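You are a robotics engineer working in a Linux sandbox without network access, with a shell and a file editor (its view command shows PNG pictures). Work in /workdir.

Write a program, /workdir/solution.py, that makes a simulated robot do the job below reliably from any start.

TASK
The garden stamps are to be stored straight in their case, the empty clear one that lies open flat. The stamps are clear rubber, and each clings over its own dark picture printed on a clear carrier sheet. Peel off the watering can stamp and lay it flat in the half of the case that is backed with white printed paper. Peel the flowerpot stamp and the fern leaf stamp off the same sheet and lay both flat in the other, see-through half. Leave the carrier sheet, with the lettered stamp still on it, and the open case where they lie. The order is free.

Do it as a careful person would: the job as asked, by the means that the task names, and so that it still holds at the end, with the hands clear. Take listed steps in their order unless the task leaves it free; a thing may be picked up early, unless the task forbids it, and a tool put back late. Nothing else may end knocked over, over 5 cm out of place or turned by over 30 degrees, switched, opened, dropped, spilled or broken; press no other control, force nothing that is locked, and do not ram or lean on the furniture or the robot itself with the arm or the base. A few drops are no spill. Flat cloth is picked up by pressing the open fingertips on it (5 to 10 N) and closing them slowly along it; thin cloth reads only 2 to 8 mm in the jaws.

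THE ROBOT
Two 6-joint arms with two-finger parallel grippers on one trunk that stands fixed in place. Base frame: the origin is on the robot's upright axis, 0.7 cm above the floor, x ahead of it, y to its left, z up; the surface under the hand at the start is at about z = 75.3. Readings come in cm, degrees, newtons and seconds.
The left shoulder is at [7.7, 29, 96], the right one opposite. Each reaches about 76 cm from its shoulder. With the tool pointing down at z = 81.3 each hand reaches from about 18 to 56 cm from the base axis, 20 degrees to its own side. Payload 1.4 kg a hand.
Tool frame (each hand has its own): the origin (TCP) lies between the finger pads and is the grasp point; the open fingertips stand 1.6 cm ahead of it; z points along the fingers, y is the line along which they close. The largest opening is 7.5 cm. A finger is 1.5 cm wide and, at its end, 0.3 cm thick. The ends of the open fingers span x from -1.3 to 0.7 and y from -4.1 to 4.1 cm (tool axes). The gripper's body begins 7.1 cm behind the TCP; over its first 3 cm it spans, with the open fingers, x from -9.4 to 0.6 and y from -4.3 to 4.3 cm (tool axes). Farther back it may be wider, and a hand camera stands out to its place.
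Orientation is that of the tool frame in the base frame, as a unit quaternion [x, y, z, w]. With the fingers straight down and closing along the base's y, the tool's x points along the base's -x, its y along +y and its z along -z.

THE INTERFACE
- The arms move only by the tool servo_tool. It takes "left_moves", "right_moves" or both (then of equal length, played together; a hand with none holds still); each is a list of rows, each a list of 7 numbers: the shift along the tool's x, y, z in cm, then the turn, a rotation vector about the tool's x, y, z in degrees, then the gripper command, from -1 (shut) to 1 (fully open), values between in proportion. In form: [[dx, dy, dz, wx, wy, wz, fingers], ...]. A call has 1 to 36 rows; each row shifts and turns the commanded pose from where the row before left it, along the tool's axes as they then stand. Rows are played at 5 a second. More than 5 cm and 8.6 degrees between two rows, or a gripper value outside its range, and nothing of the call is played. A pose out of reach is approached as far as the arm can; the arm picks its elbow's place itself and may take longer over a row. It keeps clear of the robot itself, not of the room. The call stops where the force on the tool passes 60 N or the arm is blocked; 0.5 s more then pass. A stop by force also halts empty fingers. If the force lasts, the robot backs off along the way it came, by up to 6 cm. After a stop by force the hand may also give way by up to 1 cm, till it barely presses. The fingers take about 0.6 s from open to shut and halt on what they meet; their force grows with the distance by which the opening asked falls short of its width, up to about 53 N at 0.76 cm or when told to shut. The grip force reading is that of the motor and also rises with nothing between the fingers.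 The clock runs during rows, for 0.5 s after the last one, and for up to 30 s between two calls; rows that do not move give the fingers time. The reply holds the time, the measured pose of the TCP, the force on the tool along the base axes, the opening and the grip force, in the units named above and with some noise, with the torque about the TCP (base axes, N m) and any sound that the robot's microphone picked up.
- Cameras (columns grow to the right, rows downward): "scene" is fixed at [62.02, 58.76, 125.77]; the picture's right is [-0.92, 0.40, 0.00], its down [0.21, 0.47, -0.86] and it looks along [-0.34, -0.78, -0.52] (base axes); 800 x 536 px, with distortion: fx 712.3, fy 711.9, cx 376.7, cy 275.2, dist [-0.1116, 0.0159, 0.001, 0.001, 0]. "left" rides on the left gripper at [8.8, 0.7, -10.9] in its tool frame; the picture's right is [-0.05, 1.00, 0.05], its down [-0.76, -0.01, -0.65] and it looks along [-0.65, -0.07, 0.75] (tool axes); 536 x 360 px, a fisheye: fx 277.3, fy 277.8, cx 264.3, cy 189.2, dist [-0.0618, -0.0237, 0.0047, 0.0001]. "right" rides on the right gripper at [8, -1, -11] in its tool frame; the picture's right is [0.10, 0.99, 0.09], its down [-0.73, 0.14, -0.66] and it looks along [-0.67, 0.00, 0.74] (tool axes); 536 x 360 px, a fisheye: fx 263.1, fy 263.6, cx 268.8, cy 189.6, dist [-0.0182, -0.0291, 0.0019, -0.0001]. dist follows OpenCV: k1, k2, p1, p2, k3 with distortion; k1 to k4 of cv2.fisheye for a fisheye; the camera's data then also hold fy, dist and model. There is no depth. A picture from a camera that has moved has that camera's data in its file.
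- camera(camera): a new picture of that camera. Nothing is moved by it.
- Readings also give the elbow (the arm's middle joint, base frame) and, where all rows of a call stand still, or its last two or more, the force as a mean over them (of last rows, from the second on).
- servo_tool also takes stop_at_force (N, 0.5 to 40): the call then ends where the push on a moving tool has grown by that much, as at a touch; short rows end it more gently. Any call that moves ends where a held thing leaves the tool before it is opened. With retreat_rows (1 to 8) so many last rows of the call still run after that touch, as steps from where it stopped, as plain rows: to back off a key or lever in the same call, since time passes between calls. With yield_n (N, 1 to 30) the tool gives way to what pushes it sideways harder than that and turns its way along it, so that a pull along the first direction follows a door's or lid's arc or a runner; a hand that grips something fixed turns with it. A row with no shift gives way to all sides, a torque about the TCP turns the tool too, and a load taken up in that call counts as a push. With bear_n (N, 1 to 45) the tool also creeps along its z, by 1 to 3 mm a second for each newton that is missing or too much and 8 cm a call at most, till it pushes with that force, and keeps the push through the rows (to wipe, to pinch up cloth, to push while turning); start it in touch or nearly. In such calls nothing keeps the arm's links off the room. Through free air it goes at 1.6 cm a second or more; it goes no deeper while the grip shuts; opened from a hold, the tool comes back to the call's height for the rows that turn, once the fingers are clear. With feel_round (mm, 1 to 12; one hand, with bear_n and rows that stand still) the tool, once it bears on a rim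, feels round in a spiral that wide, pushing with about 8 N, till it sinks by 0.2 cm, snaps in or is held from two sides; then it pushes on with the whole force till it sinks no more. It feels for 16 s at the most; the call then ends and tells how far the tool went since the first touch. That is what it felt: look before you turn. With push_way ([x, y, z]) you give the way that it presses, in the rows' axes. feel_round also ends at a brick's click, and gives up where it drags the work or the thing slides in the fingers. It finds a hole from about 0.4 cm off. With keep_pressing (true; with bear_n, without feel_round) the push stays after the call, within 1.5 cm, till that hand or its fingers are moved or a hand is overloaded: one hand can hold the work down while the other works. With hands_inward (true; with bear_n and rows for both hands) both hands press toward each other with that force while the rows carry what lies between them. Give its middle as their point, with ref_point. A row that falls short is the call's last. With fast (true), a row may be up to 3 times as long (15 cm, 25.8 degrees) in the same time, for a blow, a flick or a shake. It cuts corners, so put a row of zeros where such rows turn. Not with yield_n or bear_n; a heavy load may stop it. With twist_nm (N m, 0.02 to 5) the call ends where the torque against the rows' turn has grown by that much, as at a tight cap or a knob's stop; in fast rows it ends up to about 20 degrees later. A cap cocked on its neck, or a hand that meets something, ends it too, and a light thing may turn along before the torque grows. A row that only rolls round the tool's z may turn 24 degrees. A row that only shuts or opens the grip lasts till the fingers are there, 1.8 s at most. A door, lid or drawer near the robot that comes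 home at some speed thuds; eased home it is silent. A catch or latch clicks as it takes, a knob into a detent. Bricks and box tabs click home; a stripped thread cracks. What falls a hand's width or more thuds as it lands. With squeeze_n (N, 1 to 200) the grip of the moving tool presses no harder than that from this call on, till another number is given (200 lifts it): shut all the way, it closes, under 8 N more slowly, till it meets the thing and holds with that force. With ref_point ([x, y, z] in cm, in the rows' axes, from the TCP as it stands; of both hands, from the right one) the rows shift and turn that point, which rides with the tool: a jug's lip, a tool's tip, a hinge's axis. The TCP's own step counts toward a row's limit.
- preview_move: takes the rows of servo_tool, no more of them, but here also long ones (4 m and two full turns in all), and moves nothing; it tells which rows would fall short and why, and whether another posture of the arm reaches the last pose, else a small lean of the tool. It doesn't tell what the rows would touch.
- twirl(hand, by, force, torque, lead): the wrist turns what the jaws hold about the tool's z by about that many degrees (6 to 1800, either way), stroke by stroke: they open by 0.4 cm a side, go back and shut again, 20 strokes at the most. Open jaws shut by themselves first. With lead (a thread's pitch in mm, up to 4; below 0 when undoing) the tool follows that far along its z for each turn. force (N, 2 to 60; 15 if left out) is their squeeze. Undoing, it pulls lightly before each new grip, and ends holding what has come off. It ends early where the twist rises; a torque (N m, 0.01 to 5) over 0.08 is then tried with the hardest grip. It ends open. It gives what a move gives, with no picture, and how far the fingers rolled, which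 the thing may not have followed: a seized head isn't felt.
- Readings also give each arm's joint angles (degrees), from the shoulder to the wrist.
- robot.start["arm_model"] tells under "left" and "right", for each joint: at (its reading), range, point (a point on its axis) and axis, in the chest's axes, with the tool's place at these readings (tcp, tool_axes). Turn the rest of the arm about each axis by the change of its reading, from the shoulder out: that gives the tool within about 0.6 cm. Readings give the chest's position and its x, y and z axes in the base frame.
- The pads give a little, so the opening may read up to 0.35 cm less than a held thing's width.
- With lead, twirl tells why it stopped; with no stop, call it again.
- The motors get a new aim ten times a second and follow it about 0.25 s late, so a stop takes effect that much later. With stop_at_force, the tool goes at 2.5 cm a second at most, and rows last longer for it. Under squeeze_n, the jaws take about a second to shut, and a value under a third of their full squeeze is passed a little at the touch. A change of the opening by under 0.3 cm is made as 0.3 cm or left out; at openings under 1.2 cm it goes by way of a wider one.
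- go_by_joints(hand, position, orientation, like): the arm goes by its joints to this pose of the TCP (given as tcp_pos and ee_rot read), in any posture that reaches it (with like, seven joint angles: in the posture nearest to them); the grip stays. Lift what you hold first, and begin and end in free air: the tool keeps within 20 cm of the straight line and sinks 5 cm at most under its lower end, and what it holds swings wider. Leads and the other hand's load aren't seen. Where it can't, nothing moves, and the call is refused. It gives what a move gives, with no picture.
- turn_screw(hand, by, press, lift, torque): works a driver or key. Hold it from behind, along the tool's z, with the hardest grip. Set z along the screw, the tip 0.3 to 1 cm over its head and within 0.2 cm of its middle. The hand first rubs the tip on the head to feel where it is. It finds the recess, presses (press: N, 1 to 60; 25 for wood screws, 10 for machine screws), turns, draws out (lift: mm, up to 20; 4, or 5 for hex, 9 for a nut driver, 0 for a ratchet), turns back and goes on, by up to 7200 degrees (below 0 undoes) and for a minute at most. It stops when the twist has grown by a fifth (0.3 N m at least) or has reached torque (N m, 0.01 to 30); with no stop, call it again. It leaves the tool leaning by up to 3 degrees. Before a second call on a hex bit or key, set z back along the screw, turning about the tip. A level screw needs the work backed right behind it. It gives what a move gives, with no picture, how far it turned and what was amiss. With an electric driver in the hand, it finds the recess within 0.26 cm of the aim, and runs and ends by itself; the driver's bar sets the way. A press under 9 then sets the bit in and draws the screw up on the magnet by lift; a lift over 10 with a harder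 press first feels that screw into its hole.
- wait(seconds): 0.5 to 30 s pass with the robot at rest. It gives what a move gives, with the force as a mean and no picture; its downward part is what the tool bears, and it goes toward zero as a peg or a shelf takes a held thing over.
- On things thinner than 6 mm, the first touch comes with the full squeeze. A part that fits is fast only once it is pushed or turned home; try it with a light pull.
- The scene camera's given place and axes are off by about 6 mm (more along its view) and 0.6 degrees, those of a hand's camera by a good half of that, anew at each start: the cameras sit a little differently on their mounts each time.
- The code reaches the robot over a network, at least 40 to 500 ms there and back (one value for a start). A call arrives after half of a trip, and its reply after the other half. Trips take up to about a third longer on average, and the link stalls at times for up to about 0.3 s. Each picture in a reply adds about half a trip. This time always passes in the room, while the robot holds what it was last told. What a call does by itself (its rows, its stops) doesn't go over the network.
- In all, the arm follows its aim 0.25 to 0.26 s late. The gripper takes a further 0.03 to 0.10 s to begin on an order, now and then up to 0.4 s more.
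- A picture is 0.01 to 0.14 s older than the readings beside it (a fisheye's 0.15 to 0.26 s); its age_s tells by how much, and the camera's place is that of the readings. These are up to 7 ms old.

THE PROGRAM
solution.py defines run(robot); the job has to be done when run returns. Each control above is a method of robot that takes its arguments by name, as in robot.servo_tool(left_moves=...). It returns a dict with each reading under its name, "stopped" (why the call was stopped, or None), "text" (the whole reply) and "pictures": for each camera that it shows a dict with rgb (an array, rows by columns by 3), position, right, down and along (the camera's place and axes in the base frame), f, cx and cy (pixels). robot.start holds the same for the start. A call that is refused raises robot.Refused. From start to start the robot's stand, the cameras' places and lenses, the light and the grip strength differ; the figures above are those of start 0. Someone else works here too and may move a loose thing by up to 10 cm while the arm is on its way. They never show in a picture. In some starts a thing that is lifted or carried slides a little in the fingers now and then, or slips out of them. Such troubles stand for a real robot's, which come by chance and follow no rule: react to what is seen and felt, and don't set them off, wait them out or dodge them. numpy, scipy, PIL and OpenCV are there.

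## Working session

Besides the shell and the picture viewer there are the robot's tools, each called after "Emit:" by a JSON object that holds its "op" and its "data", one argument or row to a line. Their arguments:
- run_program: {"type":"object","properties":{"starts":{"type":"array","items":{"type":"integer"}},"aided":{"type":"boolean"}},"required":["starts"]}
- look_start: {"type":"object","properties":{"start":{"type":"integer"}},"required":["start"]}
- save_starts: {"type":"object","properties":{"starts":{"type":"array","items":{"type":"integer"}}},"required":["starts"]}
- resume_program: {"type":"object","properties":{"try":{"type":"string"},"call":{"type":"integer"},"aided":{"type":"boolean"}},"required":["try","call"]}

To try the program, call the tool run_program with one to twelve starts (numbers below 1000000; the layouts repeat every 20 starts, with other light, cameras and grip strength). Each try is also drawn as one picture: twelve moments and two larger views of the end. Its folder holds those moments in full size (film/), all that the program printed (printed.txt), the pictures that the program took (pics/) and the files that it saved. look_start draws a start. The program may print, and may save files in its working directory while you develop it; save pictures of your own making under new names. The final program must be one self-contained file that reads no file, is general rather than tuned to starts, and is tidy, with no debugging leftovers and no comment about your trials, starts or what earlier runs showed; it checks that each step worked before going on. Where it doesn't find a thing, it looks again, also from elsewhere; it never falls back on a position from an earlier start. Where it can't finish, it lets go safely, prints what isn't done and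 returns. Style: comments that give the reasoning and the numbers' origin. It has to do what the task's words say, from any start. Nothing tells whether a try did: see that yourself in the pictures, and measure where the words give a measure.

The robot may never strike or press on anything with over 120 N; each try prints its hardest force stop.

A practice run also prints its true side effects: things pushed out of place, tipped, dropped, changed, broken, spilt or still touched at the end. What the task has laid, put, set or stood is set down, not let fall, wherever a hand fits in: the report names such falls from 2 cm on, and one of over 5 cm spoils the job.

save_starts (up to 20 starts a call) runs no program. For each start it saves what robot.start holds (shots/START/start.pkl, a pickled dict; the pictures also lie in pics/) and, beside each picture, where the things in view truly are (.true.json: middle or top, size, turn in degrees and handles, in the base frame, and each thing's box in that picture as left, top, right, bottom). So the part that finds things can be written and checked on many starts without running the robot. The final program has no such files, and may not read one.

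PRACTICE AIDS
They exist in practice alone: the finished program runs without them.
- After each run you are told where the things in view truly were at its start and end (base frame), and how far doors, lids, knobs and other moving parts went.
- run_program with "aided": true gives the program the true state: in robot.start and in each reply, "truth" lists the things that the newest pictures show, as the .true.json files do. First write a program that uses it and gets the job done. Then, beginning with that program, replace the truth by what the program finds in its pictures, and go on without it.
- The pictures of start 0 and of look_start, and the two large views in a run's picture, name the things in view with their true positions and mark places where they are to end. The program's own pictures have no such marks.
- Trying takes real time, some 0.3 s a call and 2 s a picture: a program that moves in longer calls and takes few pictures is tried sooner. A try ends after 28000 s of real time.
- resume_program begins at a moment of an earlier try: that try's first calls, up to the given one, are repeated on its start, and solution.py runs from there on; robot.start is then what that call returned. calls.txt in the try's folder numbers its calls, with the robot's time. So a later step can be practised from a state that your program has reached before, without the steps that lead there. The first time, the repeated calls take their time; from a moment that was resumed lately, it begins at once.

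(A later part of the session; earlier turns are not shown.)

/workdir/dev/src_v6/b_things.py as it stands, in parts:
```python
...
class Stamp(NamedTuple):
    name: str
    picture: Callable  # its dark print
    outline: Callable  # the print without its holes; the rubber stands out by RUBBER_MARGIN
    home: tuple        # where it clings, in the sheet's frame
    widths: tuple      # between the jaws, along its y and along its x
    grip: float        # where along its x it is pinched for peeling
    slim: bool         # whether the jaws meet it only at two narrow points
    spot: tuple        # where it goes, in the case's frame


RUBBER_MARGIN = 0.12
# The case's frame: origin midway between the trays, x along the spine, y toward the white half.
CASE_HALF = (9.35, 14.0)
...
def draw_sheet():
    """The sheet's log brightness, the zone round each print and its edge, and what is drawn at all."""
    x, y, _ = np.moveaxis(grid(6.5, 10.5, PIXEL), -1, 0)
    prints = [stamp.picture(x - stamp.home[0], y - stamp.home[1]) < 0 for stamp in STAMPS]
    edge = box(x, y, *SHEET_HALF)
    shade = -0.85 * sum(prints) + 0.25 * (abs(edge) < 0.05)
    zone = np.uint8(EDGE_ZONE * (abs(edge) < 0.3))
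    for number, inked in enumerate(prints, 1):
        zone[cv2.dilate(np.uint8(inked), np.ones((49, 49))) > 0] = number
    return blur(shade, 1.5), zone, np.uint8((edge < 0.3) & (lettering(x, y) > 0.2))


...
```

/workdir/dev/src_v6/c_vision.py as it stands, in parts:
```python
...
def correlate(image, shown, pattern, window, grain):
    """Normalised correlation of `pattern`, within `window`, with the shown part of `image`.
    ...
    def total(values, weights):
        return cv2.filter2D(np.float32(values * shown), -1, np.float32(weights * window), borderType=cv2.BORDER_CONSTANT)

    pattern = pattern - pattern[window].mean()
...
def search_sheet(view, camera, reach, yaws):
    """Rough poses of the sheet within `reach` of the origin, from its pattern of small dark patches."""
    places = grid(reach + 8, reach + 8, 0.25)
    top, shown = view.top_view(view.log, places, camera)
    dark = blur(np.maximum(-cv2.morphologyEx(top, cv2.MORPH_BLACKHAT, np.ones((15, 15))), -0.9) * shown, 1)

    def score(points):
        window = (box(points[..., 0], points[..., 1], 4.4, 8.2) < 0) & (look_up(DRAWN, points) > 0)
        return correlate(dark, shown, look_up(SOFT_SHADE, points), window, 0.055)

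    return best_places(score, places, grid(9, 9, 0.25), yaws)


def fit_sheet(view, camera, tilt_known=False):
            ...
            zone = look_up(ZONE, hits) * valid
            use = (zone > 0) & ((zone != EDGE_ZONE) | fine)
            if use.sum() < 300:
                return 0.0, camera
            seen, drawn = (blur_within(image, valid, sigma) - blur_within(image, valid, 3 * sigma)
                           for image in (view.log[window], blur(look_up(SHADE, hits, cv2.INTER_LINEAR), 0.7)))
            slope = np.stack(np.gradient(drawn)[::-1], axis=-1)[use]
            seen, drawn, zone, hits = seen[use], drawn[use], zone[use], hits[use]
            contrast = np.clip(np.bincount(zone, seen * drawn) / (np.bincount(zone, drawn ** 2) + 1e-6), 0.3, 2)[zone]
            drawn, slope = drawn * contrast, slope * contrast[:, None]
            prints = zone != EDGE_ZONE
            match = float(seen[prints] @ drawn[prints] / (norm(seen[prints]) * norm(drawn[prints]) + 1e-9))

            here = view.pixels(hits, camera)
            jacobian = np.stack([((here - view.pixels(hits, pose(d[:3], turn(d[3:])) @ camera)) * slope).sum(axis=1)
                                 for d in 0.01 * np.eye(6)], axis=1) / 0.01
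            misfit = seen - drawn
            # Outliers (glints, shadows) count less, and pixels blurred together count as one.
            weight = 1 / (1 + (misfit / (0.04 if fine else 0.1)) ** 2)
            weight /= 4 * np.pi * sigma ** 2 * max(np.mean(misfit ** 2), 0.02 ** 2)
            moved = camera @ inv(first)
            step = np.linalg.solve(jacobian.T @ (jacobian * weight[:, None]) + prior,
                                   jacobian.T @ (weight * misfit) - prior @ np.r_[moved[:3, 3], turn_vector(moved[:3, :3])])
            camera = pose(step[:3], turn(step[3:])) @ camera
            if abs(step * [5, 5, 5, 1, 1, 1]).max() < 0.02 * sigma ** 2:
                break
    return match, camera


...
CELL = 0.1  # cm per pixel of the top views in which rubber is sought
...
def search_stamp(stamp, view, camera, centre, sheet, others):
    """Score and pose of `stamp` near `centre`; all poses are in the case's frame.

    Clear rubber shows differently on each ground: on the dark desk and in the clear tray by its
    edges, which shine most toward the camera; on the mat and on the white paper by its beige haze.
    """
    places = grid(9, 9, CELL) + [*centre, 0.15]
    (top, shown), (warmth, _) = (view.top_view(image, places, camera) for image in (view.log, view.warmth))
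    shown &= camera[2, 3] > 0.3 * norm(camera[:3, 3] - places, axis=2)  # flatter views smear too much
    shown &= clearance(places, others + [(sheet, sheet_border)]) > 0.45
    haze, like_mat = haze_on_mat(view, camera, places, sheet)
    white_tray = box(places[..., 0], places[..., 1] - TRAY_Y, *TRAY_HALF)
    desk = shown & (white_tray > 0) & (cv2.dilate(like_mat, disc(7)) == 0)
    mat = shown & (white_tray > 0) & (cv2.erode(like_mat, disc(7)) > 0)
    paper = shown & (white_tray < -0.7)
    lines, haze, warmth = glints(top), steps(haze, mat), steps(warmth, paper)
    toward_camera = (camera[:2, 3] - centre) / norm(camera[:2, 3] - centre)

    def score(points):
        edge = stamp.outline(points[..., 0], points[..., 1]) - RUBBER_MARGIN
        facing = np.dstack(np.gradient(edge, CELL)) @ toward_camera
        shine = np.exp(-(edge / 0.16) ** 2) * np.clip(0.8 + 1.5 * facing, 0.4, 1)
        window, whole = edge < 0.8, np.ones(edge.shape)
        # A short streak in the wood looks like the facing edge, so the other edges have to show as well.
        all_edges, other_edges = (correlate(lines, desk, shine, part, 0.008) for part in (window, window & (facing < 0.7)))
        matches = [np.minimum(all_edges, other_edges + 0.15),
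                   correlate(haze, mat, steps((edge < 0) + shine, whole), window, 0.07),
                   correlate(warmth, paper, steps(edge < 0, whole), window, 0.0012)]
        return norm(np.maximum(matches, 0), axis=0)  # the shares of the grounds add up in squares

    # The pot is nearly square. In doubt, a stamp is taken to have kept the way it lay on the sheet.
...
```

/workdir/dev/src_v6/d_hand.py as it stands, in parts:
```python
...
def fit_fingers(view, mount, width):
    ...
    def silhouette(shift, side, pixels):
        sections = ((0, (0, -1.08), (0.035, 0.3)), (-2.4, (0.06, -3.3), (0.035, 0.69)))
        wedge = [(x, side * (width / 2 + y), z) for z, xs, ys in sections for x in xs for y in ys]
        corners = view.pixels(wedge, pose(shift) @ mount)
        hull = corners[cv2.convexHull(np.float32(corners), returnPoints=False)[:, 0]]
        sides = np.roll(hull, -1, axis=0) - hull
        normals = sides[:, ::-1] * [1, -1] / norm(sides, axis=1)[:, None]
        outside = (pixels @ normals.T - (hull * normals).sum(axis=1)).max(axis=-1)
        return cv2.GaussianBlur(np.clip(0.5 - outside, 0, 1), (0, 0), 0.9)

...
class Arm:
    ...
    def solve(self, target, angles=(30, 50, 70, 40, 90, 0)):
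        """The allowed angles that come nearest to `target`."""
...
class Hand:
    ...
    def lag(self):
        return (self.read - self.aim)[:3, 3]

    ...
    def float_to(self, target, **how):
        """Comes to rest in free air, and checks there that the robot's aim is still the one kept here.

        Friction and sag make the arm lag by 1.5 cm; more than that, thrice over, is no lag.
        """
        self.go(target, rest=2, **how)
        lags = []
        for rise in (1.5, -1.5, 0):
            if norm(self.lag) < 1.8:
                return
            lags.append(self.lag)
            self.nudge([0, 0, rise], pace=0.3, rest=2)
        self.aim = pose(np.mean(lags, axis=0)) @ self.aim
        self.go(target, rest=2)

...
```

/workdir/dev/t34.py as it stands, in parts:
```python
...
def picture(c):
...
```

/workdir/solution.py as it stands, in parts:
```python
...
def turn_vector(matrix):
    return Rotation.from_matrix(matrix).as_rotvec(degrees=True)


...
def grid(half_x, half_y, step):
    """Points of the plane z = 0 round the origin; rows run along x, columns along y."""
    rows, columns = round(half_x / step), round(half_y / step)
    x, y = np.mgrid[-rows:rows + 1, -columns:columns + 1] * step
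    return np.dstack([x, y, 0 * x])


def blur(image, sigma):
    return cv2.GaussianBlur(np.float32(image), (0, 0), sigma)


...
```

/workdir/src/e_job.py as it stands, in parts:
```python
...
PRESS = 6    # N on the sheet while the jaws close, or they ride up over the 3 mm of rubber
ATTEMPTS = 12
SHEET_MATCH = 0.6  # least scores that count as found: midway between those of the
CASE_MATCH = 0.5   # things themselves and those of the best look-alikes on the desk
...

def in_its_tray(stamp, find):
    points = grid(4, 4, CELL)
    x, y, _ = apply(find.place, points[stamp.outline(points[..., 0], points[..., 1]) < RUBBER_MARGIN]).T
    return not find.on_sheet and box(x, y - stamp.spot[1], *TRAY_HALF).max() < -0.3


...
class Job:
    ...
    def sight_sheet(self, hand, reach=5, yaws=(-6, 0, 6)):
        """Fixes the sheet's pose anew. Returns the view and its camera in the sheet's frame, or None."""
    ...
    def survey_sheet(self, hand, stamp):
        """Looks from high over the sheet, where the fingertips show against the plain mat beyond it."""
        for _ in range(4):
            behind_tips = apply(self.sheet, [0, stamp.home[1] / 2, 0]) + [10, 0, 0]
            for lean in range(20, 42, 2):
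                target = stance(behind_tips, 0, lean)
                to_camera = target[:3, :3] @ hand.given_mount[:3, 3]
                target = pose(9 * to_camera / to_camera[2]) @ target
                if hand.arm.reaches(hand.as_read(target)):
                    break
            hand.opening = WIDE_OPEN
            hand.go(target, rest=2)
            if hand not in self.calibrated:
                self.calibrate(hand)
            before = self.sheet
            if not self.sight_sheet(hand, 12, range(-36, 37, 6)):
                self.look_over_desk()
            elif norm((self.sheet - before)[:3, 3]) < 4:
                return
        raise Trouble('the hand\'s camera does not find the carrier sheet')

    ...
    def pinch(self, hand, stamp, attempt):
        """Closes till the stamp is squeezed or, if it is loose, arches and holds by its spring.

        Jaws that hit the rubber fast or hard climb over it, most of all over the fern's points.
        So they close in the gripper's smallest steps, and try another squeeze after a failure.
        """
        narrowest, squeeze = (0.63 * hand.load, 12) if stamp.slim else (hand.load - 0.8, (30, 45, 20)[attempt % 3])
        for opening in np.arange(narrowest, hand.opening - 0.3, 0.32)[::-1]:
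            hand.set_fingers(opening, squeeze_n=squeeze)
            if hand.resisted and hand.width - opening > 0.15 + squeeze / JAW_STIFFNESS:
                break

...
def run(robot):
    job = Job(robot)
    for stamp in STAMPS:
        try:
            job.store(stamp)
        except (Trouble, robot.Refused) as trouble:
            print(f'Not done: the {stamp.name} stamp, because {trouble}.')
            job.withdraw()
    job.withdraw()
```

```bash
cd /workdir
python3 - <<'E'
def sub(p,*pairs):
    s=open(p).read()
    for a,b in pairs:
        assert s.count(a)==1,(p,a,s.count(a))
        s=s.replace(a,b)
    open(p,'w').write(s)
sub('src/c_vision.py',
("""        return norm(np.maximum(matches, 0), axis=0)  # the shares of the grounds add up in squares
""","""        return near * norm(np.maximum(matches, 0), axis=0)  # the shares of the grounds add up in squares
"""),
("""    toward_camera = (camera""","""    near = norm(places[..., :2] - centre, axis=2) < 6  # farther out, a stamp isn't wholly in the top view
    toward_camera = (camera"""),
("""        return cv2.filter2D(np.float32(values * shown), -1, np.float32(weights * window), borderType=cv2.BORDER_CONSTANT)
""","""        kernel = np.float32(weights * window)
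        return cv2.filter2D(np.float32(values * shown), -1, kernel, borderType=cv2.BORDER_CONSTANT)
"""),
("""            contrast = np.clip(np.bincount(zone, seen * drawn) / (np.bincount(zone, drawn ** 2) + 1e-6), 0.3, 2)[zone]
""","""            contrast = np.clip(np.bincount(zone, seen * drawn) / (np.bincount(zone, drawn ** 2) + 1e-6), 0.3, 2)[zone]
"""),
("""            step = np.linalg.solve(jacobian.T @ (jacobian * weight[:, None]) + prior,
                                   jacobian.T @ (weight * misfit) - prior @ np.r_[moved[:3, 3], turn_vector(moved[:3, :3])])
""","""            pull = jacobian.T @ (weight * misfit) - prior @ np.r_[moved[:3, 3], turn_vector(moved[:3, :3])]
            step = np.linalg.solve(jacobian.T @ (jacobian * weight[:, None]) + prior, pull)
"""),
("""        all_edges, other_edges = (correlate(lines, desk, shine, part, 0.008) for part in (window, window & (facing < 0.7)))
""","""        all_edges = correlate(lines, desk, shine, window, 0.008)
        other_edges = correlate(lines, desk, shine, window & (facing < 0.7), 0.008)
"""),
("""by its beige haze.
    \"\"\"
    places = grid(9, 9, CELL)""","""by its beige haze.
    Each ground's `grain` is about the cameras' noise in that cue.
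    \"\"\"
    places = grid(9, 9, CELL)"""),
("""    dark = blur(np.maximum(""","""    # Only patches under 15 pixels (3.7 cm) wide count, and none as darker than ink.
    dark = blur(np.maximum("""),
("""    for _ in range(4):
        weights = np.r_[""","""    for _ in range(4):  # fit the line, drop what lies off it, fit again
        weights = np.r_["""),
)
sub('src/b_things.py',
("""    shade = -0.85 * sum(prints) + 0.25 * (abs(edge) < 0.05)
""","""    shade = -0.85 * sum(prints) + 0.25 * (abs(edge) < 0.05)  # ink has 0.43 of the mat's brightness, the edge 1.3
"""),
("""np.ones((49, 49))) > 0] = number
""","""np.ones((49, 49))) > 0] = number  # 0.6 cm all round
"""),
("""    widths: tuple      # between the jaws, along its y and along its x
    grip: float        # where along its x it is pinched for peeling
""","""    widths: tuple      # of the rubber where the jaws meet it, along its y and along its x
    grip: float        # where along its x it is pinched: a broad stamp peels from near an edge
"""),
("""RUBBER_MARGIN = 0.12
""","""RUBBER_MARGIN = 0.12  # half of what the jaws read beyond a print's width
"""),
)
sub('src/d_hand.py',
("""    \"\"\"Convex blocks, in the nib's frame, that cover the fingers and the gripper's body.\"\"\"""",
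 """    \"\"\"Convex blocks, in the nib's frame, that cover the fingers and the gripper's body in its camera's picture.\"\"\""""),
("""        sections = ((0, (0, -1.08)""","""        # A finger's wedge as the camera shows it: z, span in x, span in y beyond the opening.
        sections = ((0, (0, -1.08)"""),
("""        \"\"\"The allowed angles that come nearest to `target`.\"\"\"""","""        \"\"\"The allowed angles that come nearest to `target`, by default from the posture with the elbow up.\"\"\""""),
("""        Friction and sag make the arm lag by 1.5 cm; more than that, thrice over, is no lag.
""","""        Friction and sag make the arm lag by up to 1.5 cm, and by more only for a moment.
"""),
)
sub('src/e_job.py',
("""ATTEMPTS = 12
""","""ATTEMPTS = 12  # a failed one leaves the stamp on the sheet and harms nothing, so there may be many
"""),
("""        except (Trouble, robot.Refused) as trouble:
            print(f'Not done: the {stamp""","""        except (Trouble, robot.Refused, np.linalg.LinAlgError, cv2.error) as trouble:
            print(f'Not done: the {stamp"""),
("""            if not self.sight_sheet(hand, 12, range(-36, 37, 6)):
""","""            if not self.sight_sheet(hand, 12, range(-36, 37, 6)):  # someone may have moved it by 10 cm
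"""),
("""def in_its_tray(stamp, find):
""","""def in_its_tray(stamp, find):
    \"\"\"Whether all of the stamp lies on its tray's floor, clear of the rim by what the search may be out.\"\"\"
"""),
("""        narrowest, squeeze = (""","""        # At the narrowest, an arched stamp springs against the jaws but doesn't fold over yet.
        narrowest, squeeze = ("""),
)
E
cat src/*.py > solution.py; python3 -m py_compile solution.py; awk 'length>120 {print FILENAME": "FNR": "length}' src/*.py; wc solution.py; python3 - <<'E'
import ast,re
s=open('/workdir/solution.py').read(); t=ast.parse(s)
names={n.name for n in ast.walk(t) if isinstance(n,(ast.FunctionDef,ast.ClassDef))}|{n.id for n in ast.walk(t) if isinstance(n,ast.Name) and isinstance(n.ctx,ast.Store)}|{n.attr for n in ast.walk(t) if isinstance(n,ast.Attribute) and isinstance(n.ctx,ast.Store)}
print([n for n in names if len(re.findall(r'\b'+n+r'\b',s))<2])
E
sed -n 1,16p src/e_job.py; grep -n -i "trial\|start \|run \|earlier\|test" solution.py
```

```text
 1188  7648 58712 solution.py
[]
# ------------------------------------------------------------------------------ the job

HOVER = 4.5  # the nib's height for aiming, from which even a far leaning hand sees the sheet well
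CARRY = 3    # a stamp droops by up to 2 cm and has to clear the 0.7 cm rim; a lost one falls little
LEAN = 14    # at least this much, so that the nib is surely the fingers' lowest point
PRESS = 6    # N on the sheet while the jaws close, or they ride up over the 3 mm of rubber
ATTEMPTS = 12  # a failed one leaves the stamp on the sheet and harms nothing, so there may be many
SHEET_MATCH = 0.6  # least scores that count as found: midway between those of the
CASE_MATCH = 0.5   # things themselves and those of the best look-alikes on the desk
STAMP_MATCH = 0.5
MARGIN = 0.1       # by this much more, a score is trusted without a second look


class Find(NamedTuple):
    score: float
    place: np.ndarray  # a stamp's pose in the frame of the sheet, or else of the case
65:    """Points of the plane z = 0 round the origin; rows run along x, columns along y."""
414:    """The thin bright lines of a top view, less those that run straight for 7 cm as wood grain does."""
```

```bash
cd /workdir && cat src/*.py | diff - solution.py && echo same && wc -l solution.py
```

```text
same
1188 solution.py
```

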